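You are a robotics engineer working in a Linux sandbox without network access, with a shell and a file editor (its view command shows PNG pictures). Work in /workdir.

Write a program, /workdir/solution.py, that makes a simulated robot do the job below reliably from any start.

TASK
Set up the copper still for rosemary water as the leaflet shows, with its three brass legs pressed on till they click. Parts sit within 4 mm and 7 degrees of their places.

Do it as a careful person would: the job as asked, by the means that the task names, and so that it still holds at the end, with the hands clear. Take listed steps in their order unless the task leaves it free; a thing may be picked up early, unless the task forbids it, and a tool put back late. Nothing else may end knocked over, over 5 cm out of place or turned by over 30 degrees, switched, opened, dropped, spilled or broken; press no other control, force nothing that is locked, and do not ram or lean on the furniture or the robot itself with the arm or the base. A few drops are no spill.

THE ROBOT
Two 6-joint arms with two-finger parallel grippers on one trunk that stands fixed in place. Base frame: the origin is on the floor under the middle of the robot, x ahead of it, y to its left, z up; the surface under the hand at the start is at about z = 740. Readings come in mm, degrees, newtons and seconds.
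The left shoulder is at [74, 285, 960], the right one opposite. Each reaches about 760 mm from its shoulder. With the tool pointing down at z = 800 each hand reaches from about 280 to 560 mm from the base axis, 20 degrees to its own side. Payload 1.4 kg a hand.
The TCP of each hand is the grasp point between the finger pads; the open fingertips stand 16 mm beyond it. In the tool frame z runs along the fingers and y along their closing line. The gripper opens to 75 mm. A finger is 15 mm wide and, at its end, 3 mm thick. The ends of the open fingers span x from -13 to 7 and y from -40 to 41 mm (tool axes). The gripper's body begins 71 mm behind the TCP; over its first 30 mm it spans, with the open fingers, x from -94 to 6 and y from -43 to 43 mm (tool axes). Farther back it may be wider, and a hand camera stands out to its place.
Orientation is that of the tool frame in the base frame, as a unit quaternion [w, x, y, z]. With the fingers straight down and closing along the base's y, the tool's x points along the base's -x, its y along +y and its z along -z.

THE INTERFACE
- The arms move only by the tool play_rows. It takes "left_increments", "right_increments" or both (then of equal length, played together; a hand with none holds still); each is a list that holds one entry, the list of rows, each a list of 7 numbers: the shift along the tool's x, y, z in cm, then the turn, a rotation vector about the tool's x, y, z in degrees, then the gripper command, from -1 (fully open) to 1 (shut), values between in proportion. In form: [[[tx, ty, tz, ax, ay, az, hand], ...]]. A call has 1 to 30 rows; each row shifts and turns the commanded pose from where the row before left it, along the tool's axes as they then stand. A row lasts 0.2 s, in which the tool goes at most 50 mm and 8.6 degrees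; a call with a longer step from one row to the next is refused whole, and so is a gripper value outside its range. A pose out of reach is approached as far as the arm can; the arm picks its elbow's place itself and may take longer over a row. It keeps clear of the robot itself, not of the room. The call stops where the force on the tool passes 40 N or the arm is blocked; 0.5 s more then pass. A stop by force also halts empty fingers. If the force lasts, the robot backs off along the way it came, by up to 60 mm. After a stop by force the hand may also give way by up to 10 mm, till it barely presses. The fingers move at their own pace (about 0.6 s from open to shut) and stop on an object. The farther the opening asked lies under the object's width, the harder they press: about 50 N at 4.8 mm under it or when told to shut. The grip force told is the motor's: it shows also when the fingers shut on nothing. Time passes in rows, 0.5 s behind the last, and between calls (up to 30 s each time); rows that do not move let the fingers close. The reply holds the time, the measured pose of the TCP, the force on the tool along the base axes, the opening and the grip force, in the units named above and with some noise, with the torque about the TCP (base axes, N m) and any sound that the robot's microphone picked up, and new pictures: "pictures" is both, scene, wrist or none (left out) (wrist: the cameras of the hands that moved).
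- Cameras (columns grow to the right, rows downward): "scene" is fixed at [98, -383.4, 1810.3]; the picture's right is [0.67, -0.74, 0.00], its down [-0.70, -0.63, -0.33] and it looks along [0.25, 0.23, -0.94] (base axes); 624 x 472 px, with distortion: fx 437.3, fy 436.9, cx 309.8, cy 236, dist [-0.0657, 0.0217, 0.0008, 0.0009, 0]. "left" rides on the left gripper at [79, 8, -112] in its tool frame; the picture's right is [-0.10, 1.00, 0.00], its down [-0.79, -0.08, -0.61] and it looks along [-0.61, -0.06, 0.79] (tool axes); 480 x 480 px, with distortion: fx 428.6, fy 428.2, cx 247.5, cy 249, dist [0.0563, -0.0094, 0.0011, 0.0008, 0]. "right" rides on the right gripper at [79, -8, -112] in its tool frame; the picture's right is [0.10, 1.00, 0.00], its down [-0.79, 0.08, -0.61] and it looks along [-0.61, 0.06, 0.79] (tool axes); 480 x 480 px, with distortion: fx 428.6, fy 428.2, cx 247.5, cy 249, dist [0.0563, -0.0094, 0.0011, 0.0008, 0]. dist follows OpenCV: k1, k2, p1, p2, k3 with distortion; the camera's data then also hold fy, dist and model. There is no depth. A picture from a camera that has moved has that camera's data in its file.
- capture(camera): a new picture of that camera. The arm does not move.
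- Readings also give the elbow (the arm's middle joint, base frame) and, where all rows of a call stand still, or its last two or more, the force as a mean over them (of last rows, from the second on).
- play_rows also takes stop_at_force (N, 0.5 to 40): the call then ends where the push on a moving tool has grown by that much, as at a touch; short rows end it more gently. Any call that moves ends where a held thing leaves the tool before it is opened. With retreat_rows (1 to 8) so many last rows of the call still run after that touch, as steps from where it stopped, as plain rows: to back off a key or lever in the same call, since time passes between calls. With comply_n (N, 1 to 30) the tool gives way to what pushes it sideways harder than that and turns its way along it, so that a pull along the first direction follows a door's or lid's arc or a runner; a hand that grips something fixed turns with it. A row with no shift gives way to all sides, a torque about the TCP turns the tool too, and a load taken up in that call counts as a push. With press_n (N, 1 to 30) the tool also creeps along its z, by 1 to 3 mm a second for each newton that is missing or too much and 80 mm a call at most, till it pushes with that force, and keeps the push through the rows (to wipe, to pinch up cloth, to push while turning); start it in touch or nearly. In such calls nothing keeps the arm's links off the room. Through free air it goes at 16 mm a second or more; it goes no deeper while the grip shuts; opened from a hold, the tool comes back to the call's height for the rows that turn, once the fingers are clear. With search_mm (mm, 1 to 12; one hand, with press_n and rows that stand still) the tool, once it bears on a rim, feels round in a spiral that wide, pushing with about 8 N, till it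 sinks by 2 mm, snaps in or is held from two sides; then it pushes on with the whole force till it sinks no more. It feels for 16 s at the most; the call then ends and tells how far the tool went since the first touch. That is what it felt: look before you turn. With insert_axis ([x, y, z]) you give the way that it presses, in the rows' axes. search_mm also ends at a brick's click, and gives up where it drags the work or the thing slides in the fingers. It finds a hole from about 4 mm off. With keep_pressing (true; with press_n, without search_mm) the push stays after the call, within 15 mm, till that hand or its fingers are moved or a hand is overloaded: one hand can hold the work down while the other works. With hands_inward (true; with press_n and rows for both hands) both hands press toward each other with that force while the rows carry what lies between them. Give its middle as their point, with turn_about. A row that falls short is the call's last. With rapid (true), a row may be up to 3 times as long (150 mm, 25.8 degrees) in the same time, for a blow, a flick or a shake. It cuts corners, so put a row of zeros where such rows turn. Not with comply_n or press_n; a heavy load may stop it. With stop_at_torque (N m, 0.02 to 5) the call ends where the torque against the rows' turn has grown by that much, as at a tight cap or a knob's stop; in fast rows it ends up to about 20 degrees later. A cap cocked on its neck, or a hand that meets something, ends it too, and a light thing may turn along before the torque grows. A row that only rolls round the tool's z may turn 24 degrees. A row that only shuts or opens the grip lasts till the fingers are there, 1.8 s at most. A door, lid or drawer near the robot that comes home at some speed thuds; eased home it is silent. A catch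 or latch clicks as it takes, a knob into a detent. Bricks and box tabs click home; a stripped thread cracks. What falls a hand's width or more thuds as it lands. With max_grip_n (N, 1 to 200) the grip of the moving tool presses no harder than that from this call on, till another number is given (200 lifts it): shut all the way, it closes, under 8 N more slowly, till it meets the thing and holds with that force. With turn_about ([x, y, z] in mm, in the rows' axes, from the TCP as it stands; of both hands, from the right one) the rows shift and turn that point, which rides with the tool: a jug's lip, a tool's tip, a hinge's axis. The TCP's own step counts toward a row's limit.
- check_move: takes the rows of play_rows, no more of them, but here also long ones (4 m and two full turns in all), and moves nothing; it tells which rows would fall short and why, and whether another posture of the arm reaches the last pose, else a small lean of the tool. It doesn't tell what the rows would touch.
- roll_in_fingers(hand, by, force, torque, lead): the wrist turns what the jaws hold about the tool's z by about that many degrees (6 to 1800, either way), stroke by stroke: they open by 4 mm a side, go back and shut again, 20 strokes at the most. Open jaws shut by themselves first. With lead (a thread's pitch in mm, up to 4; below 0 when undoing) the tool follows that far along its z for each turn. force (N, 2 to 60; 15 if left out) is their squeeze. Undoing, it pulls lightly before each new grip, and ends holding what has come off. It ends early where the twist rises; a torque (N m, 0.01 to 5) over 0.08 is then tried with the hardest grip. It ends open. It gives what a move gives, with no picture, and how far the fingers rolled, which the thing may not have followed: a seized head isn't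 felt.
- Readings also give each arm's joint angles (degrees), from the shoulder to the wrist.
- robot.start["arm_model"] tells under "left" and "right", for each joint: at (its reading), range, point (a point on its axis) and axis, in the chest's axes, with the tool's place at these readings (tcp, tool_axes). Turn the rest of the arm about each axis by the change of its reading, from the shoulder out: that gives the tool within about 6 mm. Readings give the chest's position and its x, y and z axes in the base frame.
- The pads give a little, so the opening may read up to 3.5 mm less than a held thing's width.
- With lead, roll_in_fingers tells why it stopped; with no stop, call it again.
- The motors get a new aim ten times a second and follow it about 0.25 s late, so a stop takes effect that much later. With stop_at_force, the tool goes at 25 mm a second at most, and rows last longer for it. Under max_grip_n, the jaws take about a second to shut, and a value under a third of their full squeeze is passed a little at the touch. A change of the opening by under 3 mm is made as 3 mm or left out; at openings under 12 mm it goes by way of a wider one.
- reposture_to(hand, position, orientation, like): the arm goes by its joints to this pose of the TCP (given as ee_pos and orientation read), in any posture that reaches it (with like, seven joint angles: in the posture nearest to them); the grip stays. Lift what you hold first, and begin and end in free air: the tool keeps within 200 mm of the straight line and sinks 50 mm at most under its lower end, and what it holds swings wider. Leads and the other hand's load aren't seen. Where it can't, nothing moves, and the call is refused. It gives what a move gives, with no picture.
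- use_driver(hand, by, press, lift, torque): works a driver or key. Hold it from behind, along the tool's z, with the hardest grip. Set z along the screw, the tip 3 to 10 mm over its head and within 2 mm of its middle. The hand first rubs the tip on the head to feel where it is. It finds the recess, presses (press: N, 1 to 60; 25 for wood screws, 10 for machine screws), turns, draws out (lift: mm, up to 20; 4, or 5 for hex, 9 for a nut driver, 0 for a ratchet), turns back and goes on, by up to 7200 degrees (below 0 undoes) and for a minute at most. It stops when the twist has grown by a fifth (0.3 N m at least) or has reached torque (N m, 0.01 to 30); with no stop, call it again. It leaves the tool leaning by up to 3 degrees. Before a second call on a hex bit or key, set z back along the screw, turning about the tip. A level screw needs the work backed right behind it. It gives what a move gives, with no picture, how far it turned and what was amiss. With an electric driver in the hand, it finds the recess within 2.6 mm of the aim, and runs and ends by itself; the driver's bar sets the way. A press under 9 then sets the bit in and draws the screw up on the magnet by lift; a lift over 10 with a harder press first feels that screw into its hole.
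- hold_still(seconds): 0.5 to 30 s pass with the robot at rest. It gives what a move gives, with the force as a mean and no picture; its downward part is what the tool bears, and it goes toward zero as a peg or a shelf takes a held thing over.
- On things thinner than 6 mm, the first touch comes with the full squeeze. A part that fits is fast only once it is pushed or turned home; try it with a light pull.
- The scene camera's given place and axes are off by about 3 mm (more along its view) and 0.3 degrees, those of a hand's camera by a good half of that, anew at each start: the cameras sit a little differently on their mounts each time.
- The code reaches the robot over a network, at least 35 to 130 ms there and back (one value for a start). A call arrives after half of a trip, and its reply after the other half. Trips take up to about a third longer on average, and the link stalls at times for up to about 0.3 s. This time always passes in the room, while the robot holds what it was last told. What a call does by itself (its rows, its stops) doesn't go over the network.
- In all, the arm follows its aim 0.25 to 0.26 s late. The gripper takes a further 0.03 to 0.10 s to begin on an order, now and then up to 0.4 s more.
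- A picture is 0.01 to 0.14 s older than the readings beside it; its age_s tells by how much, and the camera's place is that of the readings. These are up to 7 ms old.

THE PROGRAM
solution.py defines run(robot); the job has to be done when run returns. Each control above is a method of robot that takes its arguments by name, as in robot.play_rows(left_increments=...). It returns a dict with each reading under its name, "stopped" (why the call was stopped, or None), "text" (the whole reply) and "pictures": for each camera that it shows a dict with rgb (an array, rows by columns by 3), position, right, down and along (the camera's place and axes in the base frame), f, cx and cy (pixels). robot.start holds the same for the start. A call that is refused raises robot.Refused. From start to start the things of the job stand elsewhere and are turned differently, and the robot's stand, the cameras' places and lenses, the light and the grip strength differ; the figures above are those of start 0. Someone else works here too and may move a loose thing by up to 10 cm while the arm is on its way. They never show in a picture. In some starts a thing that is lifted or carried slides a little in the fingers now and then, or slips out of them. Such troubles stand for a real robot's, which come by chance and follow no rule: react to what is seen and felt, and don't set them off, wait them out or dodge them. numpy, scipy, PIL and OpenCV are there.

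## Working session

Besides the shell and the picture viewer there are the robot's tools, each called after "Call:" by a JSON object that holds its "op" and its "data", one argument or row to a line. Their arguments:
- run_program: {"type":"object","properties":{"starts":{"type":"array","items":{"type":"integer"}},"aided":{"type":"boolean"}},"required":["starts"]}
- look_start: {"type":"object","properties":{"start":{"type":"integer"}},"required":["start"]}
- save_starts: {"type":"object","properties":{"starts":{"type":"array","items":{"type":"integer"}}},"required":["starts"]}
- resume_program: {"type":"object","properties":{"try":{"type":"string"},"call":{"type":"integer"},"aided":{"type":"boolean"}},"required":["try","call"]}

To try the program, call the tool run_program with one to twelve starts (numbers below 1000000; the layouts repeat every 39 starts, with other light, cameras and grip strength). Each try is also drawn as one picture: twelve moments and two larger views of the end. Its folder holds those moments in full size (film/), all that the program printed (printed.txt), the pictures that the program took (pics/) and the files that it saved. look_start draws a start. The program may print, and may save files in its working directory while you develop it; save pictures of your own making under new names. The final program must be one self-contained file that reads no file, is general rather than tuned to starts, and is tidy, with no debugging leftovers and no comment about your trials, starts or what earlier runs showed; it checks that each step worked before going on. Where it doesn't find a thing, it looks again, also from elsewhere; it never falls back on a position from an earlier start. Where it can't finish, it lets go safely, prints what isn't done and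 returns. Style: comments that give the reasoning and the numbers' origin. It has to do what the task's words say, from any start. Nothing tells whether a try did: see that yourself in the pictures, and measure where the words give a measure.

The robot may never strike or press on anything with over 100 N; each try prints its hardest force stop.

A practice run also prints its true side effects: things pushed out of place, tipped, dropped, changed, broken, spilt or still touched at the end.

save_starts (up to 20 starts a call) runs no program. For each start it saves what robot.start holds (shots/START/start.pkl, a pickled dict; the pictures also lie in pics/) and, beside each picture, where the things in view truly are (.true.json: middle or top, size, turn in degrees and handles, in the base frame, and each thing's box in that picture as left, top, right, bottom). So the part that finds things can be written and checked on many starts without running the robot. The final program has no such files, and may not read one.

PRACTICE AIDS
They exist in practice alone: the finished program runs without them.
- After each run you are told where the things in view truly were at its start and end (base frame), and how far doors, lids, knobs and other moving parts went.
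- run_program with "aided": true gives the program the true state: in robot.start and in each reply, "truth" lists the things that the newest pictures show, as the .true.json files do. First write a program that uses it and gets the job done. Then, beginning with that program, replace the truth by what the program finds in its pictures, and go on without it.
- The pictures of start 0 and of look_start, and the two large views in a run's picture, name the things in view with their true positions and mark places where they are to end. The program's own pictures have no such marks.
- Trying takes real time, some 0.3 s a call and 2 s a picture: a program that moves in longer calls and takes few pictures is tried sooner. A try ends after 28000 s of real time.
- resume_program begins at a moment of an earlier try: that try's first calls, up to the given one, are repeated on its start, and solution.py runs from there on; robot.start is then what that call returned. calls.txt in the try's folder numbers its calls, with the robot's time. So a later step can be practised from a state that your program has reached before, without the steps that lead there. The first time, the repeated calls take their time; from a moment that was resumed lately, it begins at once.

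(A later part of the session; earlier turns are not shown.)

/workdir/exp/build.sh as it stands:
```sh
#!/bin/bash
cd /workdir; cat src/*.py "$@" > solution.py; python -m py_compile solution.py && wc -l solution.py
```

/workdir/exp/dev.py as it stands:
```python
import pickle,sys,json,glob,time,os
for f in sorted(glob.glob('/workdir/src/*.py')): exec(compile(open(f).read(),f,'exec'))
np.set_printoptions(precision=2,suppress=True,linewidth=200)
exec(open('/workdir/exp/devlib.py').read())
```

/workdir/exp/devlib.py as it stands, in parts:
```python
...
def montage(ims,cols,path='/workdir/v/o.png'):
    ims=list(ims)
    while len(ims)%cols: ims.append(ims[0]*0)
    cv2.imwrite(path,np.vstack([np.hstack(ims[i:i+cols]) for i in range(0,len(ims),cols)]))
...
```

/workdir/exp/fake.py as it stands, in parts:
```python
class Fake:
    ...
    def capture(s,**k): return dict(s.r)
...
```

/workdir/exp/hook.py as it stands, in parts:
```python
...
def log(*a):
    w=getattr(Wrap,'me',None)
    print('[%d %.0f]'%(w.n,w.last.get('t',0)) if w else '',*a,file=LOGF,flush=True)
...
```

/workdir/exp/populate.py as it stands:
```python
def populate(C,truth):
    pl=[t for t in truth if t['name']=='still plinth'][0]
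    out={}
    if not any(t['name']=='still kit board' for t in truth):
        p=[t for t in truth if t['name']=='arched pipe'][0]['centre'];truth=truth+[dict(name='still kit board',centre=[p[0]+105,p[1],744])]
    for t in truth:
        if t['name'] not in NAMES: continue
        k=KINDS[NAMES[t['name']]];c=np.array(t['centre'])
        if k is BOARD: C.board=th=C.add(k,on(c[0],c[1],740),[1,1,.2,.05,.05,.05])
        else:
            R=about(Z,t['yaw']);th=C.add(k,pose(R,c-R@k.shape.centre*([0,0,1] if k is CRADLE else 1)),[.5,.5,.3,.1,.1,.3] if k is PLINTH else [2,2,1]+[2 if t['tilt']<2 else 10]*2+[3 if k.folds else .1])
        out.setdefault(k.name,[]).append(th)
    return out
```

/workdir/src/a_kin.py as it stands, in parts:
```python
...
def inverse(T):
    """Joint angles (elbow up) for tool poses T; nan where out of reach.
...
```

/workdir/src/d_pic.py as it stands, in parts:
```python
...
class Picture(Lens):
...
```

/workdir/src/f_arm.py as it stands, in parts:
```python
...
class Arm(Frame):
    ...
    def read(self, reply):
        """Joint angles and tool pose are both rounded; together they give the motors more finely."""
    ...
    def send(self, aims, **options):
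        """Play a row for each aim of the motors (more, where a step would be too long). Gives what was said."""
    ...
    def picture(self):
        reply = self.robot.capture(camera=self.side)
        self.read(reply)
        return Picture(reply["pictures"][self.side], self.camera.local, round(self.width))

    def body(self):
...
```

Call:
{"op": "run_program", "data": {
  "starts": [15,22],
  "aided": true
}}

```text
start 15: the program crashed; ended at 16 s after 8 calls; force stops 0; side effects: none; picture: runs/011_start15/film.png
truly, at the start (base frame, mm): still plinth middle [493.0, -40.0, 764.0], turned -90.0 degrees; copper boiler middle [553.0, 182.0, 783.0], turned -90.0 degrees; red seal middle [438.0, 185.0, 753.0], turned -90.0 degrees; copper column middle [574.0, 353.0, 779.0], turned -179.0 degrees; herb basket middle [346.0, 192.0, 780.0], turned -90.0 degrees; red seal middle [393.0, 290.0, 753.0], turned 164.0 degrees; copper dome middle [490.0, 315.0, 779.0], turned 164.0 degrees; blue bottle middle [323.0, -221.0, 775.0], turned -180.0 degrees; drip cone middle [334.0, -468.0, 756.0], turned -66.0 degrees; cooler cradle middle [589.0, -277.0, 756.0], turned -92.0 degrees; copper cooler middle [616.0, -426.0, 778.0], turned 158.0 degrees; copper coil middle [541.0, -470.0, 787.0], turned 176.0 degrees; arched pipe middle [353.0, -40.0, 785.0], turned -90.0 degrees; dial thermometer middle [484.0, -403.0, 763.0], turned 156.0 degrees; brass leg middle [433.0, -230.0, 798.0], turned -90.0 degrees; brass leg middle [433.0, -276.0, 798.0], turned -90.0 degrees
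truly, at the end (base frame, mm): still plinth middle [493.0, -40.0, 764.0], turned -90.0 degrees; red seal middle [438.0, 185.0, 753.0], turned -90.0 degrees; copper column middle [574.0, 353.0, 779.0], turned -179.0 degrees; herb basket middle [346.0, 192.0, 780.0], turned -90.0 degrees; copper dome middle [490.0, 315.0, 779.0], turned 164.0 degrees; blue bottle middle [323.0, -221.0, 775.0], turned -180.0 degrees; cooler cradle middle [589.0, -277.0, 756.0], turned -92.0 degrees; copper cooler middle [616.0, -426.0, 778.0], turned 158.0 degrees; copper coil middle [541.0, -470.0, 787.0], turned 176.0 degrees; arched pipe middle [353.0, -40.0, 785.0], turned -90.0 degrees; dial thermometer middle [484.0, -403.0, 763.0], turned 156.0 degrees; brass leg middle [433.0, -230.0, 798.0], turned -90.0 degrees; brass leg middle [433.0, -276.0, 798.0], turned -90.0 degrees; brass leg middle [433.0, -322.0, 798.0], turned -90.0 degrees; still kit board middle [458.0, -40.0, 754.0], turned -90.0 degrees; still leaflet middle [778.0, -100.0, 873.0], turned -89.0 degrees
Traceback (most recent call last):
  File "solution.py", line 1276, in run
    calibrate(C,P)
    ~~~~~~~~~^^^^^
  File "solution.py", line 1243, in calibrate
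    C.look(arm,P,*([C.board] if i>1 else []))
    ~~~~~~^^^^^^^^^^^^^^^^^^^^^^^^^^^^^^^^^^^
  File "solution.py", line 994, in look
    picture, sightings = arm.picture(), {}
                         ~~~~~~~~~~~^^
  File "solution.py", line 1195, in _picture
    p=_pic(self);C=CELL[0]
  File "solution.py", line 919, in picture
    self.read(reply)
    ~~~~~~~~~^^^^^^^
  File "solution.py", line 818, in read
    q = np.delete(get("joint angles"), 2)
                  ~~~^^^^^^^^^^^^^^^^
  File "solution.py", line 817, in <lambda>
    self.reply, get = reply, lambda name: np.array(reply[f"{self.side}_{name}"], float)
                                                   ~~~~~^^^^^^^^^^^^^^^^^^^^^^^
KeyError: 'left_joint angles'

start 22: the program crashed; ended at 16 s after 8 calls; force stops 0; side effects: none; picture: runs/011_start22/film.png
truly, at the start (base frame, mm): still plinth middle [393.0, -90.0, 764.0], turned -90.0 degrees; copper boiler middle [453.0, 132.0, 783.0], turned -90.0 degrees; red seal middle [338.0, 135.0, 753.0], turned -90.0 degrees; copper column middle [490.0, 300.0, 779.0], turned 156.0 degrees; herb basket middle [246.0, 142.0, 780.0], turned -90.0 degrees; red seal middle [256.0, 282.0, 753.0], turned -99.0 degrees; copper dome middle [389.0, 238.0, 779.0], turned -152.0 degrees; blue bottle middle [207.0, -129.0, 775.0], turned 116.0 degrees; drip cone middle [304.0, -444.0, 764.0], turned -131.0 degrees; cooler cradle middle [450.0, -322.0, 756.0], turned -90.0 degrees; copper cooler middle [481.0, -464.0, 778.0], turned 131.0 degrees; copper coil middle [223.0, -516.0, 787.0], turned -97.0 degrees; arched pipe middle [253.0, -90.0, 785.0], turned -90.0 degrees; dial thermometer middle [345.0, -523.0, 755.0], turned 81.0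 degrees; brass leg middle [333.0, -280.0, 798.0], turned -90.0 degrees; brass leg middle [333.0, -326.0, 798.0], turned -90.0 degrees
truly, at the end (base frame, mm): still plinth middle [393.0, -90.0, 764.0], turned -90.0 degrees; copper boiler middle [453.0, 132.0, 783.0], turned -90.0 degrees; red seal middle [338.0, 135.0, 753.0], turned -90.0 degrees; copper column middle [490.0, 300.0, 779.0], turned 156.0 degrees; herb basket middle [246.0, 142.0, 780.0], turned -90.0 degrees; red seal middle [256.0, 282.0, 753.0], turned -99.0 degrees; copper dome middle [389.0, 238.0, 779.0], turned -152.0 degrees; blue bottle middle [207.0, -129.0, 775.0], turned 116.0 degrees; drip cone middle [304.0, -444.0, 764.0], turned -131.0 degrees; cooler cradle middle [450.0, -322.0, 756.0], turned -90.0 degrees; copper cooler middle [481.0, -464.0, 778.0], turned 131.0 degrees; arched pipe middle [253.0, -90.0, 785.0], turned -90.0 degrees; brass leg middle [333.0, -280.0, 798.0], turned -90.0 degrees; brass leg middle [333.0, -326.0, 798.0], turned -90.0 degrees; brass leg middle [333.0, -372.0, 798.0], turned -90.0 degrees; still kit board middle [358.0, -90.0, 754.0], turned -90.0 degrees
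Traceback (most recent call last):
  File "solution.py", line 1276, in run
    calibrate(C,P)
    ~~~~~~~~~^^^^^
  File "solution.py", line 1243, in calibrate
    C.look(arm,P,*([C.board] if i>1 else []))
    ~~~~~~^^^^^^^^^^^^^^^^^^^^^^^^^^^^^^^^^^^
  File "solution.py", line 994, in look
    picture, sightings = arm.picture(), {}
                         ~~~~~~~~~~~^^
  File "solution.py", line 1195, in _picture
    p=_pic(self);C=CELL[0]
  File "solution.py", line 919, in picture
    self.read(reply)
    ~~~~~~~~~^^^^^^^
  File "solution.py", line 818, in read
    q = np.delete(get("joint angles"), 2)
                  ~~~^^^^^^^^^^^^^^^^
  File "solution.py", line 817, in <lambda>
    self.reply, get = reply, lambda name: np.array(reply[f"{self.side}_{name}"], float)
                                                   ~~~~~^^^^^^^^^^^^^^^^^^^^^^^
KeyError: 'left_joint angles'
```

```bash
cd /workdir && python - <<'EOF'
s=open('src/f_arm.py').read()
s=s.replace('''        reply = self.robot.capture(camera=self.side)
        self.read(reply)
        return Picture(reply["pictures"][self.side], self.camera.local, round(self.width))
''','''        """A row that stands still lets the arm settle, and gives the readings with the picture."""
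        self.send(inverse(self.aim)[None], pictures="wrist")
        return Picture(self.reply["pictures"][self.side], self.camera.local, round(self.width))
''')
open('src/f_arm.py','w').write(s)
EOF
exp/build.sh exp/hook.py exp/populate.py exp/x1.py
```

```text
1306 solution.py
```

Call:
{"op": "run_program", "data": {
  "starts": [15,22],
  "aided": true
}}

```text
start 15: the program ran to its end; ended at 816 s after 408 calls; force stops 0; side effects: none; picture: runs/012_start15/film.png
truly, at the start (base frame, mm): still plinth middle [493.0, -40.0, 764.0], turned -90.0 degrees; copper boiler middle [553.0, 182.0, 783.0], turned -90.0 degrees; red seal middle [438.0, 185.0, 753.0], turned -90.0 degrees; copper column middle [574.0, 353.0, 779.0], turned -179.0 degrees; herb basket middle [346.0, 192.0, 780.0], turned -90.0 degrees; red seal middle [393.0, 290.0, 753.0], turned 164.0 degrees; copper dome middle [490.0, 315.0, 779.0], turned 164.0 degrees; blue bottle middle [323.0, -221.0, 775.0], turned -180.0 degrees; drip cone middle [334.0, -468.0, 756.0], turned -66.0 degrees; cooler cradle middle [589.0, -277.0, 756.0], turned -92.0 degrees; copper cooler middle [616.0, -426.0, 778.0], turned 158.0 degrees; copper coil middle [541.0, -470.0, 787.0], turned 176.0 degrees; arched pipe middle [353.0, -40.0, 785.0], turned -90.0 degrees; dial thermometer middle [484.0, -403.0, 763.0], turned 156.0 degrees; brass leg middle [433.0, -230.0, 798.0], turned -90.0 degrees; brass leg middle [433.0, -276.0, 798.0], turned -90.0 degrees
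truly, at the end (base frame, mm): still plinth middle [493.0, -40.0, 764.0], turned -90.0 degrees; copper boiler middle [552.0, 182.0, 783.0], turned -89.0 degrees; red seal middle [439.0, 187.0, 753.0], turned -91.0 degrees; copper column middle [574.0, 355.0, 779.0], turned -178.0 degrees; herb basket middle [344.0, 192.0, 780.0], turned -90.0 degrees; red seal middle [393.0, 290.0, 753.0], turned 164.0 degrees; copper dome middle [489.0, 316.0, 779.0], turned 168.0 degrees; blue bottle middle [324.0, -220.0, 775.0], turned -178.0 degrees; drip cone middle [336.0, -468.0, 756.0], turned -69.0 degrees; cooler cradle middle [587.0, -278.0, 756.0], turned -94.0 degrees; copper cooler middle [608.0, -393.0, 778.0], turned 167.0 degrees; copper coil middle [541.0, -470.0, 787.0], turned 176.0 degrees; arched pipe middle [353.0, -40.0, 785.0], turned -90.0 degrees; dial thermometer middle [484.0, -403.0, 763.0], turned 156.0 degrees; brass leg middle [433.0, -230.0, 798.0], turned -90.0 degrees; brass leg middle [433.0, -276.0, 798.0], turned -90.0 degrees

start 22: the program ran to its end; ended at 1212 s after 619 calls; force stops 0; side effects: none; picture: runs/012_start22/film.png
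truly, at the start (base frame, mm): still plinth middle [393.0, -90.0, 764.0], turned -90.0 degrees; copper boiler middle [453.0, 132.0, 783.0], turned -90.0 degrees; red seal middle [338.0, 135.0, 753.0], turned -90.0 degrees; copper column middle [490.0, 300.0, 779.0], turned 156.0 degrees; herb basket middle [246.0, 142.0, 780.0], turned -90.0 degrees; red seal middle [256.0, 282.0, 753.0], turned -99.0 degrees; copper dome middle [389.0, 238.0, 779.0], turned -152.0 degrees; blue bottle middle [207.0, -129.0, 775.0], turned 116.0 degrees; drip cone middle [304.0, -444.0, 764.0], turned -131.0 degrees; cooler cradle middle [450.0, -322.0, 756.0], turned -90.0 degrees; copper cooler middle [481.0, -464.0, 778.0], turned 131.0 degrees; copper coil middle [223.0, -516.0, 787.0], turned -97.0 degrees; arched pipe middle [253.0, -90.0, 785.0], turned -90.0 degrees; dial thermometer middle [345.0, -523.0, 755.0], turned 81.0 degrees; brass leg middle [333.0, -280.0, 798.0], turned -90.0 degrees; brass leg middle [333.0, -326.0, 798.0], turned -90.0 degrees
truly, at the end (base frame, mm): still plinth middle [393.0, -90.0, 764.0], turned -90.0 degrees; copper boiler middle [455.0, 130.0, 783.0], turned -94.0 degrees; red seal middle [346.0, 137.0, 753.0], turned -87.0 degrees; copper column middle [492.0, 299.0, 779.0], turned 156.0 degrees; herb basket middle [246.0, 144.0, 780.0], turned -90.0 degrees; red seal middle [256.0, 282.0, 753.0], turned -99.0 degrees; copper dome middle [390.0, 237.0, 779.0], turned -152.0 degrees; blue bottle middle [206.0, -130.0, 775.0], turned 117.0 degrees; drip cone middle [303.0, -441.0, 764.0], turned -130.0 degrees; cooler cradle middle [451.0, -323.0, 756.0], turned -92.0 degrees; copper cooler middle [481.0, -463.0, 778.0], turned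 131.0 degrees; copper coil middle [331.0, -516.0, 762.0], turned 56.0 degrees; arched pipe middle [253.0, -90.0, 785.0], turned -91.0 degrees; dial thermometer middle [398.0, -514.0, 755.0], turned 168.0 degrees; brass leg middle [333.0, -280.0, 798.0], turned -90.0 degrees; brass leg middle [333.0, -326.0, 798.0], turned -90.0 degrees
```

```bash
cd /workdir; head -75 runs/012_start15/log.txt | cut -c1-170; grep -v '  see\|chi' runs/012_start15/log.txt | tail -n +32 | cut -c1-210
```

```text
[5 0] ['board', 'boiler', 'bottle', 'coil', 'column', 'cooler', 'cradle', 'dome', 'drip cone', 'herb basket', 'leg', 'pipe', 'plinth', 'seal', 'thermometer']
[7 15] view [-25.  28. 100.  22. 112. -13.]
[8 16]   see l plinth q 0.80 n 523 [ 1.2 -7.2 -4.9 -2.1 -0.9  1.4]
[9 20] view [-54.  61.  37.  78.  58. -79.]
[10 21]   see l plinth q 0.79 n 509 [ 2.2 -1.2 -0.6  0.  -0.7  0.1]
[12 29] view [-47.  54.  48.  69.  77.  95.]
[13 30]   see l plinth q 0.82 n 479 [-1.9 -0.5 -0.  -0.1  0.1  0.2]
[13 30]   see l board q 0.71 n 82 [-0.   0.2 -0.7  0.  -0.1 -0.3]
[14 32] view [-20.  36.  91.  34. 126. 109.]
[15 33]   see l plinth q 0.79 n 541 [ 0.1 -0.4  0.2 -0.1  0.1  0. ]
[15 33]   see l board q 0.67 n 179 [ 0.2  0.2 -0.1  0.  -0.1  0.1]
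[16 37] view [-19.  62.  41.  72. 125.  33.]
[17 38]   see l plinth q 0.79 n 530 [ 0.2 -1.9 -1.9 -0.2  0.1 -0.2]
[17 38]   see l board q 0.74 n 119 [-0.1 -0.1 -0.2 -0.   0.1  0.1]
[18 42] view [-57.  42.  79.  42.  54. -13.]
[19 42]   see l plinth q 0.77 n 510 [0.6 0.1 0.6 0.1 0.1 0. ]
[19 42]   see l board q 0.86 n 59 [-0.  -0.  -0.2 -0.   0.1  0. ]
[20 47] [[-0.04  0.75 -0.12  0.09 -0.23  1.97]
 [ 0.    0.03  0.09  0.39  0.82  0.5 ]
 [ 0.18  0.05 -0.    0.02  0.06  0.02]
 [ 0.    0.   -0.   -0.    0.   -0.  ]
 [ 0.    0.    0.    0.    0.   -0.  ]] [[ 0.1   0.06  0.27 -0.25  0.01 -0.  ]
 [ 0.29  0.9   0.57  0.48  0.55  0.35]]
[22 56] view [ 14.  24. 106.  25.  61.   2.]
[23 56]   see r plinth q 0.83 n 494 [ 1.5  0.  -7.9 -0.4 -1.4 -2. ]
[24 61] view [ 50.  52.  56.  71. 123.  86.]
[25 61]   see r plinth q 0.79 n 523 [-2.9 -1.3  2.9  0.1  1.1  0.1]
[27 70] view [  41.   48.   59.   70.  102. -104.]
[28 71]   see r plinth q 0.72 n 476 [-1.2 -1.6 -1.4 -0.1  0.   0.1]
[28 71]   see r board q 0.80 n 22 [ 0.1  0.  -0.7  0.  -0.2  0. ]
[29 76] view [ 52.  29. 103.  28. 123.   5.]
[30 77]   see r plinth q 0.83 n 517 [-1.  -0.2  2.3  0.2  0.1 -0.2]
[30 77]   see r board q 0.82 n 50 [-0.  -0.  -0.1 -0.   0.   0. ]
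[31 80] view [ 11.  57.  52.  75.  52. -44.]
[32 81]   see r plinth q 0.78 n 533 [-0.3 -0.2  0.6 -0.1 -0.   0. ]
[32 81]   see r board q 0.72 n 168 [-0.  -0.2 -0.1 -0.1 -0.   0. ]
[33 85] view [  13.   24.  110.   26.   56. -105.]
[34 86]   see r plinth q 0.75 n 530 [-0.5 -1.1  1.  -0.1  0.2  0.1]
[34 86]   see r board q 0.75 n 134 [ 0.2 -0.4  0.1 -0.1 -0.1 -0. ]
[35 92] [[-0.34  0.76 -0.3   1.41 -2.33 -1.98]
 [ 0.    0.03  0.09  0.52  0.88  0.5 ]
 [ 0.16  0.04  0.    0.03  0.03  0.06]
 [ 0.    0.   -0.    0.04  0.01 -0.  ]
 [-0.    0.    0.   -0.    0.    0.  ]] [[ 0.05 -0.08  0.13 -0.08 -0.01  0.26]
 [ 0.27  0.81  0.44  0.7   0.66  0.45]]
[35 92] == boiler
[37 96]   see l boiler q 0.49 n 304 [ 1.1  3.  -2.1 -0.   0.1 -0. ]
[40 99]   see l boiler q 0.53 n 334 [ 1.6  0.6 -2.4  0.1 -0.7 -0. ]
[40 99]     chi 12
[40 99] left [64. 50.  8.  0.  0.]
[43 104]   see l boiler q 0.54 n 344 [-0.7  0.5  0.4  0.3 -0.2  0.1]
[45 106]   see l boiler q 0.50 n 341 [ 0.3  0.2  0.2  0.2 -0.2  0. ]
[47 109]   see l boiler q 0.50 n 338 [-0.   0.1  0.6  0.2 -0.2  0. ]
[47 109] at grasp [-2.1  -0.72 -2.9  -0.05 -0.11 -0.17]
[48 110] width 49.0 29.4 t: 110.4 left_ee_pos: [556.1, 180.3, 820.9] left_orientation: [0.14, 0.108, 0.984, -0.03] left_force: [-0.5, 0.3, 0.4] left_mean force: [-0.9, 0.
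[49 111]   see l boiler q 0.56 n 332 [0.8 0.  0.8 0.8 0.1 0.4]
[51 114]   see l boiler q 0.60 n 327 [ 0.   0.3 -0.1  0.1 -0.1 -0.2]
[51 114] in hand [-3.13  0.2  -0.79  0.28  0.63 -0.01] 49.0
[53 118]   see l boiler q 0.62 n 328 [-0.3 -0.1  0.3  0.1  0.2 -0.2]
[56 124]   see r boiler q 0.56 n 344 [-2.7 -3.6  1.7 -1.4  0.3 -0.1]
[56 124]     chi 22
[60 133]   see r boiler q 0.54 n 282 [-0.5 -2.2  1.1 -0.3  0.2  0.1]
[64 139]   see r boiler q 0.54 n 340 [-0.1 -0.4 -2.1 -0.1 -0.4  0.2]
[67 148]   see l boiler q 0.61 n 331 [ 0.2  0.2 -0.1  0.3 -0.2  0. ]
[69 153]   see r boiler q 0.64 n 260 [-2.6 -0.5  2.4  0.2 -0.   0.3]
[69 153]     chi 14
[72 157]   see r boiler q 0.52 n 344 [-0.3  0.3 -1.7  0.1 -0.3 -0.5]
[73 161] in hand [-3.5  -0.17  0.87  0.05  0.61 -0.67] 49.0
[76 168] down [ 0.68 -0.5  -2.02  0.02  0.22 -0.46]
[79 172]   see l boiler q 0.56 n 381 [ 0.1  0.3 -1.4  0.8 -0.2  0.2]
[81 181] == seal
[83 185]   see l seal q 0.74 n 356 [ 0.6  0.7 -0.1 -0.1 -0.2 -0. ]
[85 187]   see l seal q 0.67 n 334 [-0.2  0.3  0.1  0.  -0.1  0. ]
[85 187] left [ 9.  58.  10.   0.   0.7]
[88 191]   see l seal q 0.69 n 351 [ 0.3  0.4 -0.  -0.   0.1 -0. ]
[76 168] down [ 0.68 -0.5  -2.02  0.02  0.22 -0.46]
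[81 181] == seal
[85 187] left [ 9.  58.  10.   0.   0.7]
[92 196] at grasp [-2.84  0.08  1.02 -0.16 -0.46 -0.03]
[93 200] width 28.8 6.9 t: 200.1 left_ee_pos: [440.8, 182.3, 767.6] left_orientation: [0.136, 0.107, 0.984, -0.026] left_force: [-2.4, 0.5, 0.3] left_mean force: [-2.12, 0.7,
[94 201] width 15 27.9
[95 202] width 30 26.0
[96 203] width 8 27.6
[99 207] in hand [-4.48 -0.26  0.94 -0.14 -0.6  -0.34] 27.6
[119 256] in hand [-4.73  1.04  2.55 -0.41  0.13 -0.25] 27.6
[122 263] down [-1.07  1.42 -1.07  0.02  0.12 -0.13]
[127 276] == column
[131 282] left [50.  49.   4.   0.   0.3]
[139 293] at grasp [ 1.12 -0.95  0.05  0.15 -0.06  0.16]
[140 294] width 49.6 29.5 t: 294.3 left_ee_pos: [574.1, 352.1, 802.2] left_orientation: [0.277, -0.025, 0.961, -0.004] left_force: [-3.4, -0.1, 0.4] left_mean force: [-3.94, -0
[143 298] in hand [ 1.42 -0.38 -0.63  0.02 -0.92 -0.01] 49.6
[163 347] in hand [ 1.56 -0.15 -0.67 -0.52 -1.45 -0.7 ] 49.6
[166 355] down [-0.72  0.78  0.09 -0.16 -0.12  0.14]
[171 368] == herb basket
[176 375] left [57. 12.  8.  0.  0.]
[183 384] at grasp [1.82 0.14 0.51 0.   0.05 0.11]
[184 386] width 10.5 26.7 t: 386.1 left_ee_pos: [344.3, 190.6, 812.7] left_orientation: [0.119, 0.112, 0.986, -0.02] left_force: [-0.5, -0.3, 1.2] left_mean force: [-0.12, -0.7
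[187 390] in hand [ 2.32  0.17 -0.12  0.13 -0.1   0.09] 10.5
[207 434] in hand [ 2.01 -0.29 -0.73 -0.34  1.11 -0.08] 10.5
[210 441] down [ 0.52 -0.48  0.77  0.09  0.09  0.04]
[215 450] == dome
[220 458] left [55. 16.  9.  0.  0.]
[227 467] at grasp [-0.66  0.6   0.66 -0.07 -0.14  0.05]
[228 468] width 15.5 29.6 t: 468.2 left_ee_pos: [491.8, 315.9, 813.7] left_orientation: [0.163, -0.008, 0.987, -0.004] left_force: [-4.3, -0.5, 1.6] left_mean force: [-3.8, -0.
[231 472] in hand [-0.93 -0.66 -0.6  -0.52 -3.53  0.14] 15.5
[251 518] in hand [-0.88 -0.63 -1.24 -0.47 -3.43  0.  ] 15.2
[254 525] down [ 0.48  0.82 -2.23 -0.09  0.08 -0.03]
[259 535] == bottle
[263 542] right [48. 17.  9.  0.  0.]
[270 552] at grasp [ 1.02  0.33  0.12 -0.14  0.34  0.04]
[271 554] width 17.1 29.9 t: 554.0 left_ee_pos: [317.6, 370.9, 1093.8] left_orientation: [0.272, -0.149, 0.95, 0.032] left_force: [0.8, 0.8, 0.4] left_mean force: [0.78, -0.12,
[274 558] in hand [ 1.93 -0.54 -1.02 -0.36  1.51  0.09] 17.1
[294 600] in hand [ 1.15  0.35  0.33  0.3   1.39 -0.53] 17.1
[297 607] down [-0.81  1.32 -1.83 -0.5  -0.37 -0.15]
[302 617] == drip cone
[306 623] right [29. 30.  7.  0.  0.]
[313 632] at grasp [-0.04  1.36 -0.82 -0.1   0.1  -0.24]
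[314 634] width 30.1 9.9 t: 633.7 left_ee_pos: [320.6, 372.1, 1096.2] left_orientation: [0.275, -0.144, 0.95, 0.034] left_force: [-0.4, -0.8, -0.9] left_mean force: [0.01, -0.
[317 637] in hand [-2.77  0.16  0.09  0.78  0.3  -0.58] 30.1
[339 686] in hand [-5.09  0.51  0.62  0.39  0.29 -0.37] 30.1
[343 696] down [-0.43 -0.08 -0.04 -0.05 -0.17  0.12]
[348 706] == cradle
[352 713] right [16.  68.  10.   0.   0.7]
[359 722] at grasp [ 0.73  0.7  -2.29  0.1   0.09 -0.1 ]
[360 723] width 67.9 29.2 t: 723.3 left_ee_pos: [320.6, 369.9, 1095.4] left_orientation: [0.274, -0.143, 0.95, 0.032] left_force: [0.5, 0.6, 0.0] left_mean force: [0.87, -0.08,
[363 727] in hand [-1.71  0.33 -0.76 -0.33 -0.84  2.88] 67.9
[384 772] in hand [ 0.74 -0.34 -2.67 -0.67 -1.18  4.51] 67.9
[387 780] down [-0.71  1.43 -1.91 -0.24 -0.09 -0.06]
[392 793] == cooler
[394 797] right [50.  59.   6.   0.   0.3]
[402 807] at grasp [-0.35  0.01 -0.61  0.05 -0.14 -0.21]
[403 808] width 59.2 29.2 t: 808.2 left_ee_pos: [321.5, 372.5, 1094.9] left_orientation: [0.274, -0.147, 0.95, 0.033] left_force: [-0.3, 0.0, -1.6] left_mean force: [0.24, -0.1
[406 812] in hand [-0.92 -0.93 -2.07  0.25 -1.31 -0.13] 59.2
[408 816] TROUBLE the right arm stopped: stopped in row 6 (right hand): the held thing left the tool; the commanded pose is now the measured one Traceback (most recent call last):
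  File "solution.py", line 1297, in run
    show(C,a,t)
    ~~~~^^^^^^^
  File "solution.py", line 1260, in show
    C.travel(arm,q);TAG[0]='show '+thing.kind.name
    ~~~~~~~~^^^^^^^
  File "solution.py", line 1072, in travel
    arm.swing_to(q, 32 if arm.held else 45)
    ~~~~~~~~~~~~^^^^^^^^^^^^^^^^^^^^^^^^^^^
  File "solution.py", line 899, in swing_to
    self.follow(self.joints + (q - self.joints) * (0.2 * t + 0.8 * t * t * (3 - 2 * t)))
    ~~~~~~~~~~~^^^^^^^^^^^^^^^^^^^^^^^^^^^^^^^^^^^^^^^^^^^^^^^^^^^^^^^^^^^^^^^^^^^^^^^^^
  File "solution.py", line 885, in follow
    said = self.send(aims, **options)
  File "solution.py", line 872, in send
    raise Trouble(f"the {self.side} arm stopped: {why}")
<run_path>.Trouble: the right arm stopped: stopped in row 6 (right hand): the held thing left the tool; the commanded pose is now the measured one
```

```bash
cd /workdir && grep -v '  see\|chi' runs/012_start22/log.txt | tail -n +27 | cut -c1-110 | grep -v 'File\|~~~\|^  '; ls runs/012_start22/pics | sed -n '5,14p'; cat > exp/snap.py <<'EOF'
def load(run):
    run=run if run.startswith('/') else '/workdir/runs/'+run
    L=pickle.load(open(run+'/log.pkl','rb'))
    for s in L['snaps']: s['run']=run
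    return L
def picture(s):
    f=f"{s['run']}/pics/{s['n']:03d}_{s['side']}";d=json.load(open(f+'.json'));d['rgb']=cv2.imread(f+'.png')[:,:,::-1]
    return Picture(d,s['mount'],round(s['width']))
def raw(s): return cv2.imread(f"{s['run']}/pics/{s['n']:03d}_{s['side']}.png")
def overlay(s,scale=1,dots=True,crop=None,size=480,gamma=0.75,label=True):
    im=raw(s);im=(255*(im/255)**gamma).astype(np.uint8)
    x0,y0,w=crop if crop else (0,0,480);k=size/w
    M=np.array([[k,0,(0.5-x0)*k-0.5],[0,k,(0.5-y0)*k-0.5]]);im=cv2.warpAffine(im,M,(size,size),flags=cv2.INTER_CUBIC)
    if dots:
        for g in s['sights']:
            for u,f in zip(g['uv'],g['found']):
                cv2.circle(im,tuple(int(v) for v in (M@[*u,1])*16),int(16*0.7),(0,255,0) if f>0.3 else (255,0,255),-1,cv2.LINE_AA,4)
    im=np.ascontiguousarray(im[::-1,::-1])
    if label: cv2.putText(im,f"{s['n']}{s['side'][0]} "+' '.join('%s%.0f'%(g['name'][:4],100*g['q']) for g in s['sights'])[:int(size/9)],(3,13),0,0.42,(255,255,255),1,cv2.LINE_AA)
    return im
def around(s,name=None,margin=1.15):
    g=[g for g in s['sights'] if name in (None,g['name'])]
    if not g: return None
    uv=np.concatenate([x['uv'] for x in g[:1]]);c=(uv.min(0)+uv.max(0))/2;w=max(np.ptp(uv,axis=0).max()*margin+16,60)
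    return (c[0]-w/2,c[1]-w/2,w)
EOF
echo "exec(open('/workdir/exp/snap.py').read())" >> exp/dev.py; cat > exp/v1.py <<'EOF'
exec(open('/workdir/exp/dev.py').read())
L=load(sys.argv[1]);ims=[]
for name in sys.argv[2:]:
    ss=[s for s in L['snaps'] if s['tag']=='show '+name and s['width']<3 and s['sights']]
    ims+=[overlay(s,dots=False,crop=around(s),size=380) for s in ss[:5]]
    while len(ims)%5: ims.append(ims[0]*0)
montage(ims,5)
EOF
python exp/v1.py 012_start22 boiler seal column "herb basket"
```

```text
[39 99] right [50. 59.  6.  0.  0.]
[46 108] at grasp [-1.56  1.84 -1.17 -0.08 -0.29 -0.22]
[47 110] width 59.2 31.3 t: 109.6 left_ee_pos: [316.4, 373.7, 1103.9] left_orientation: [0.287, -0.113, 0.95, 
[50 113] in hand [-1.76 -0.48 -1.44  0.09 -0.5  -0.16] 59.2
[70 156] in hand [-2.31 -0.41 -3.11 -0.51 -0.6  -0.61] 59.2
[73 165] down [-0.47  0.58 -0.38 -0.1  -0.28  0.02]
[78 178] == boiler
[83 185] left [64. 50.  8.  0.  0.]
[90 193] at grasp [-5.51 -0.14 -1.28  0.2  -0.84  0.05]
[91 195] width 48.4 28.6 t: 194.6 left_ee_pos: [463.2, 120.6, 820.1] left_orientation: [0.144, 0.276, 0.95, -0
[94 198] in hand [-9.68  0.14  1.83 -0.28  0.85  0.69] 48.4
[116 241] in hand [-10.28  -0.04   2.71  -0.26   0.73   0.7 ] 48.2
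[119 248] down [-1.47  0.13 -1.44 -0.02 -0.42 -0.06]
[124 262] == seal
[128 270] right [ 9.  58.  10.   0.   0.7]
[135 279] at grasp [ 1.58  0.5  -0.5  -0.05  0.26 -0.04]
[136 283] width 29.7 5.9 t: 283.4 left_ee_pos: [313.8, 374.3, 1093.7] left_orientation: [0.27, -0.115, 0.955, 
[137 284] width 15 27.5
[138 285] width 30 26.2
[139 286] width 8 28.2
[142 290] in hand [-1.5   0.36  0.31 -0.04 -0.06 -0.07] 28.2
[161 331] in hand [-3.25  0.91  2.53  0.11  0.58 -0.24] 28.2
[164 338] down [-1.88 -1.26 -1.34  0.06  0.03  0.13]
[169 354] == column
[173 360] left [50. 49.  4.  0.  0.]
[181 370] at grasp [-1.51  0.16  0.07 -0.02 -0.33 -0.08]
[182 372] width 49.1 28.6 t: 371.7 left_ee_pos: [494.2, 301.5, 802.7] left_orientation: [0.16, -0.035, 0.986, 
[185 375] in hand [-3.29  0.04  0.56  0.21 -0.98  0.  ] 49.1
[208 423] in hand [-3.08 -0.23  1.54 -0.29 -1.49 -0.22] 49.1
[211 430] down [-0.09  0.37 -1.39 -0.03 -0.21 -0.15]
[216 442] == herb basket
[220 450] right [57. 12.  8.  0.  0.]
[227 459] at grasp [ 0.39  2.04 -1.85 -0.12  0.23 -0.11]
[228 461] width 10.8 27.6 t: 461.2 left_ee_pos: [318.9, 371.9, 1101.3] left_orientation: [0.287, -0.106, 0.951
[231 465] in hand [-1.69 -0.57 -1.77 -0.3   0.04  0.03] 10.8
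[251 508] in hand [-2.19 -0.49 -0.25 -0.22 -0.26  0.04] 10.8
[254 516] down [-2.01 -0.58 -1.06  0.09 -0.27  0.07]
[259 528] == dome
[264 535] left [55. 16.  9.  0.  0.]
[271 543] at grasp [-0.98 -0.03  0.42  0.09 -0.04 -0.28]
[272 545] width 15.2 27.3 t: 544.8 left_ee_pos: [393.9, 234.3, 814.4] left_orientation: [0.16, 0.163, 0.973, -
[275 548] in hand [-1.46 -0.09 -2.65 -0.39 -2.28 -0.21] 15.2
[295 589] in hand [-1.54  0.01 -1.4  -0.32 -2.64 -0.37] 15.2
[298 596] down [-0.46  0.   -1.98  0.23  0.13 -0.46]
[303 606] == bottle
[308 616] right [48.  17.   9.   0.   0.3]
[316 629] at grasp [ 0.62 -0.85 -0.54  0.17  0.17  0.51]
[317 631] width 17.4 26.6 t: 630.8 left_ee_pos: [316.1, 373.8, 1097.5] left_orientation: [0.281, -0.113, 0.952
[320 634] in hand [ 2.48 -0.48 -1.17 -0.14 -0.54  0.41] 16.9
[340 677] in hand [-0.9  -0.18  1.16  0.26  1.45  0.21] 16.9
[344 686] down [ 0.84 -0.11 -2.85  0.04  0.26 -0.09]
[349 696] == drip cone
[353 702] right [29. 30.  7.  0.  0.]
[360 710] at grasp [-2.57  1.62  0.54  0.13 -0.47 -0.28]
[361 712] width 31.5 14.3 t: 712.4 left_ee_pos: [314.6, 373.6, 1100.7] left_orientation: [0.281, -0.112, 0.952
[364 716] in hand [-3.72 -0.22  0.77 -0.44 -1.18 -0.04] 31.5
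[385 763] in hand [-2.88 -0.25 -0.67 -1.13 -1.26  0.23] 31.2
[389 774] down [ 1.34  0.03  0.15 -0.03  0.15 -0.14]
[394 784] == cradle
[398 791] right [13.  68.  10.   0.   0.3]
[405 801] at grasp [ 2.1   0.35  0.48  0.    0.27 -0.3 ]
[406 802] width 67.5 28.7 t: 802.0 left_ee_pos: [317.4, 376.4, 1096.4] left_orientation: [0.282, -0.11, 0.952,
[409 806] in hand [ 2.61  1.18 -0.4   0.56  0.62  1.34] 67.5
[430 851] in hand [2.14 1.26 0.08 0.75 0.52 1.64] 67.5
[433 858] down [-1.03  1.32 -0.81 -0.04  0.27  0.02]
[438 871] == coil
[442 879] right [86. 16.  9.  0.  0.]
[449 889] at grasp [ 0.76  1.11  0.49 -0.16 -0.17 -0.18]
[450 890] width 15.2 28.6 t: 890.3 left_ee_pos: [322.1, 376.8, 1094.3] left_orientation: [0.275, -0.104, 0.955
[453 894] in hand [-1.92 -1.71  0.55  1.13  4.63 -0.28] 15.2
[474 940] in hand [-1.75 -0.19  0.27  0.69  4.5  -0.08] 15.2
[478 949] down [-0.74  0.63  0.24 -0.22 -0.19 -0.21]
[483 959] == pipe
[488 968] right [62. 14.  9.  0.  0.]
[495 978] at grasp [ 0.49 -0.07  0.66 -0.01  0.17  0.05]
[496 980] width 13.2 26.8 t: 979.5 left_ee_pos: [319.7, 375.9, 1097.3] left_orientation: [0.282, -0.108, 0.952
[499 983] in hand [-1.65 -0.24  1.33 -0.08  0.99  0.65] 13.2
[521 1026] in hand [-2.23 -0.16  2.68 -0.36  0.77 -0.1 ] 13.2
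[524 1033] down [-0.18 -0.37 -0.85 -0.01 -0.19  0.12]
[529 1044] == thermometer
[533 1050] right [25. 30.  9.  0.  0.]
[540 1059] at grasp [-0.28 -2.45 -0.24  0.16 -0.13  0.29]
[541 1060] width 44.2 13.9 t: 1060.4 left_ee_pos: [318.5, 374.9, 1097.3] left_orientation: [0.279, -0.111, 0.9
[544 1064] in hand [-1.29 -2.34 -0.28  0.13 -0.23  0.3 ] 44.0
[564 1112] in hand [ 3.98 -0.9   3.36 -2.55 -2.02  1.02] 43.8
[567 1121] down [-2.4  -0.65 -5.41 -0.   -0.31 -0.01]
[572 1132] == leg
[578 1140] right [80. 14.  2.  0.  0.]
[585 1148] at grasp [-0.4  -0.06 -0.39 -0.1   0.29  0.06]
[586 1149] width 12.8 41.0 t: 1149.3 left_ee_pos: [317.4, 374.2, 1090.7] left_orientation: [0.271, -0.11, 0.95
[589 1153] in hand [ 0.49 -0.44 -0.61 -0.11 -0.33  0.07] 12.8
[610 1195] in hand [-0.31 -0.5   0.22 -0.04  0.3   0.05] 12.8
[614 1203] down [-0.37  0.09 -0.84 -0.05  0.17  0.09]
000_scene.json
000_scene.png
006_scene.json
006_scene.png
010_left.json
010_left.png
013_left.json
013_left.png
017_left.json
017_left.png[ WARN:0@0.302] global loadsave.cpp:275 findDecoder imread_('/workdir/runs/012_start22/pics/099_right.png'): can't open/read file: check file path/integrity
Traceback (most recent call last):
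  File "/workdir/exp/v1.py", line 5, in <module>
    ims+=[overlay(s,dots=False,crop=around(s),size=380) for s in ss[:5]]
          ~~~~~~~^^^^^^^^^^^^^^^^^^^^^^^^^^^^^^^^^^^^^^
  File "<string>", line 11, in overlay
TypeError: unsupported operand type(s) for /: 'NoneType' and 'int'
```

View /workdir/v/o.png

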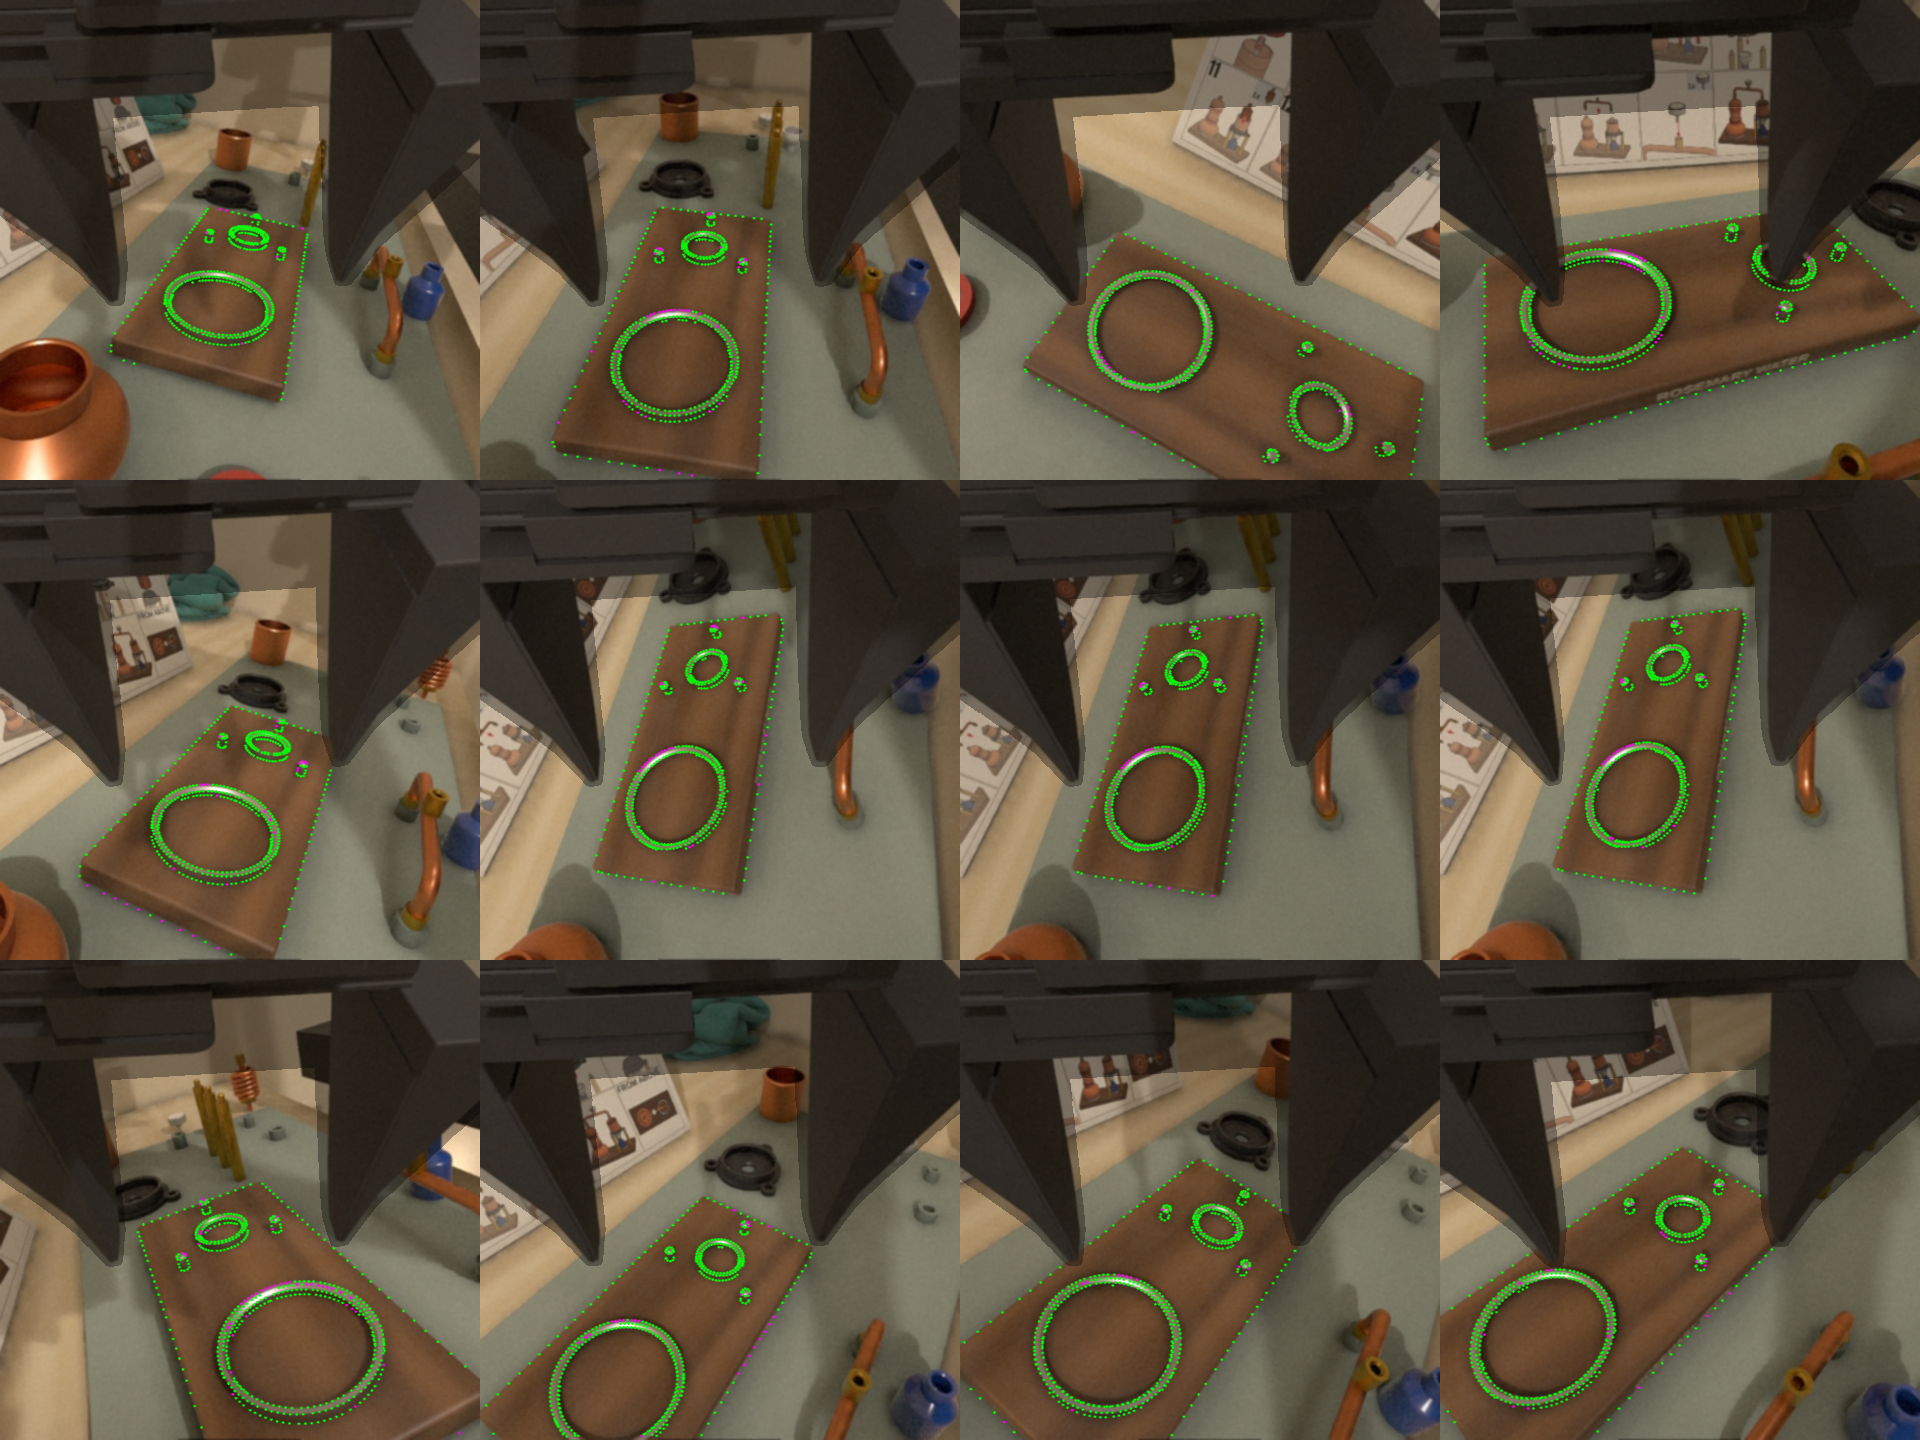

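```bash
cd /workdir && ls runs/012_start22/pics/*.png | wc -l; ls runs/012_start22/pics/*.png | tail -3; python - <<'EOF'
import pickle
L=pickle.load(open('/workdir/runs/012_start22/log.pkl','rb'));print(len(L['snaps']),[s['n'] for s in L['snaps'][:8]]);print(L['replies'][7]['r']['text'][-600:]); print(L['replies'][7]['r']['pictures'])
EOF
sed -n 5,12p runs/012_start22/calls.txt; du -sh runs/012_start22; df -h /workdir | tail -1
```

```text
211
runs/012_start22/pics/663_left.png
runs/012_start22/pics/666_left.png
runs/012_start22/pics/674_right.png
207 [8, 10, 13, 15, 17, 19, 23, 25]
0.2
left_joint angles: [34.5, 21.4, 0.0, 109.9, 19.3, 66.2, 10.7]
left_elbow: [155.9, 234.0, 1205.9]
right_ee_pos: [317.0, -369.3, 1093.1]
right_orientation: [0.268, 0.125, 0.955, -0.034]
right_force: [1.1, 0.2, 1.4]
right_mean force: [1.47, -0.03, 1.23]
right_moment: [0.03, 0.05, -0.03]
right_gripper_width: 75.0
right_finger_force: 0.1
right_joint angles: [-15.2, -15.3, 0.0, 94.1, 69.9, 89.8, -0.2]
right_elbow: [12.0, -286.9, 1214.9]
left joints allow a turn about the tool's z of: [130.0, -110.0]
chest position: [0.3, 0.1, 960.2]
chest axes: [[1.0, 0.0, 0.0], [0.0, 1.0, 0.0], [0.0, 0.0, 1.0]]
{'left': {'position': array([279.7, 105.4, 927.8]), 'right': array([ 0.6163,  0.6817, -0.3942]), 'down': array([0.5267, 0.0152, 0.85  ]), 'along': array([ 0.5855, -0.7315, -0.3496]), 'f': 428.6, 'cx': 247.5, 'cy': 249.0, 'fy': 428.2, 'dist': array([ 0.0563, -0.0094,  0.0011,  0.0008,  0.    ]), 'model': 'radial', 'age_s': 0.04}}
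5 7.1 s capture
6 12.4 s play_rows
7 16.4 s play_rows
8 17.2 s play_rows
9 23.6 s play_rows
10 24.3 s play_rows
11 31.0 s play_rows
12 32.1 s play_rows
70M	runs/012_start22
/dev/vda        252G  2.2G   80G   3% /
```

```bash
cd /workdir && python - <<'EOF'
s=open('exp/snap.py').read()
s=s.replace("    for s in L['snaps']: s['run']=run\n","    fs=sorted([f[:-4] for f in glob.glob(run+'/pics/*.png') if 'scene' not in f and '/000_' not in f],key=lambda f:int(f.split('/')[-1].split('_')[0]))\n    fs=fs[len(fs)-len(L['snaps']):] if len(fs)>len(L['snaps']) else fs\n    for s,f in zip(L['snaps'],fs):\n        assert f.endswith(s['side']),(f,s['side'])\n        s['file']=f;s['run']=run\n")
s=s.replace('''f=f"{s['run']}/pics/{s['n']:03d}_{s['side']}";''',"f=s['file'];").replace('''cv2.imread(f"{s['run']}/pics/{s['n']:03d}_{s['side']}.png")''',"cv2.imread(s['file']+'.png')")
open('exp/snap.py','w').write(s)
EOF
python exp/v1.py 012_start22 boiler seal column "herb basket"
```

```text
(no output)
```

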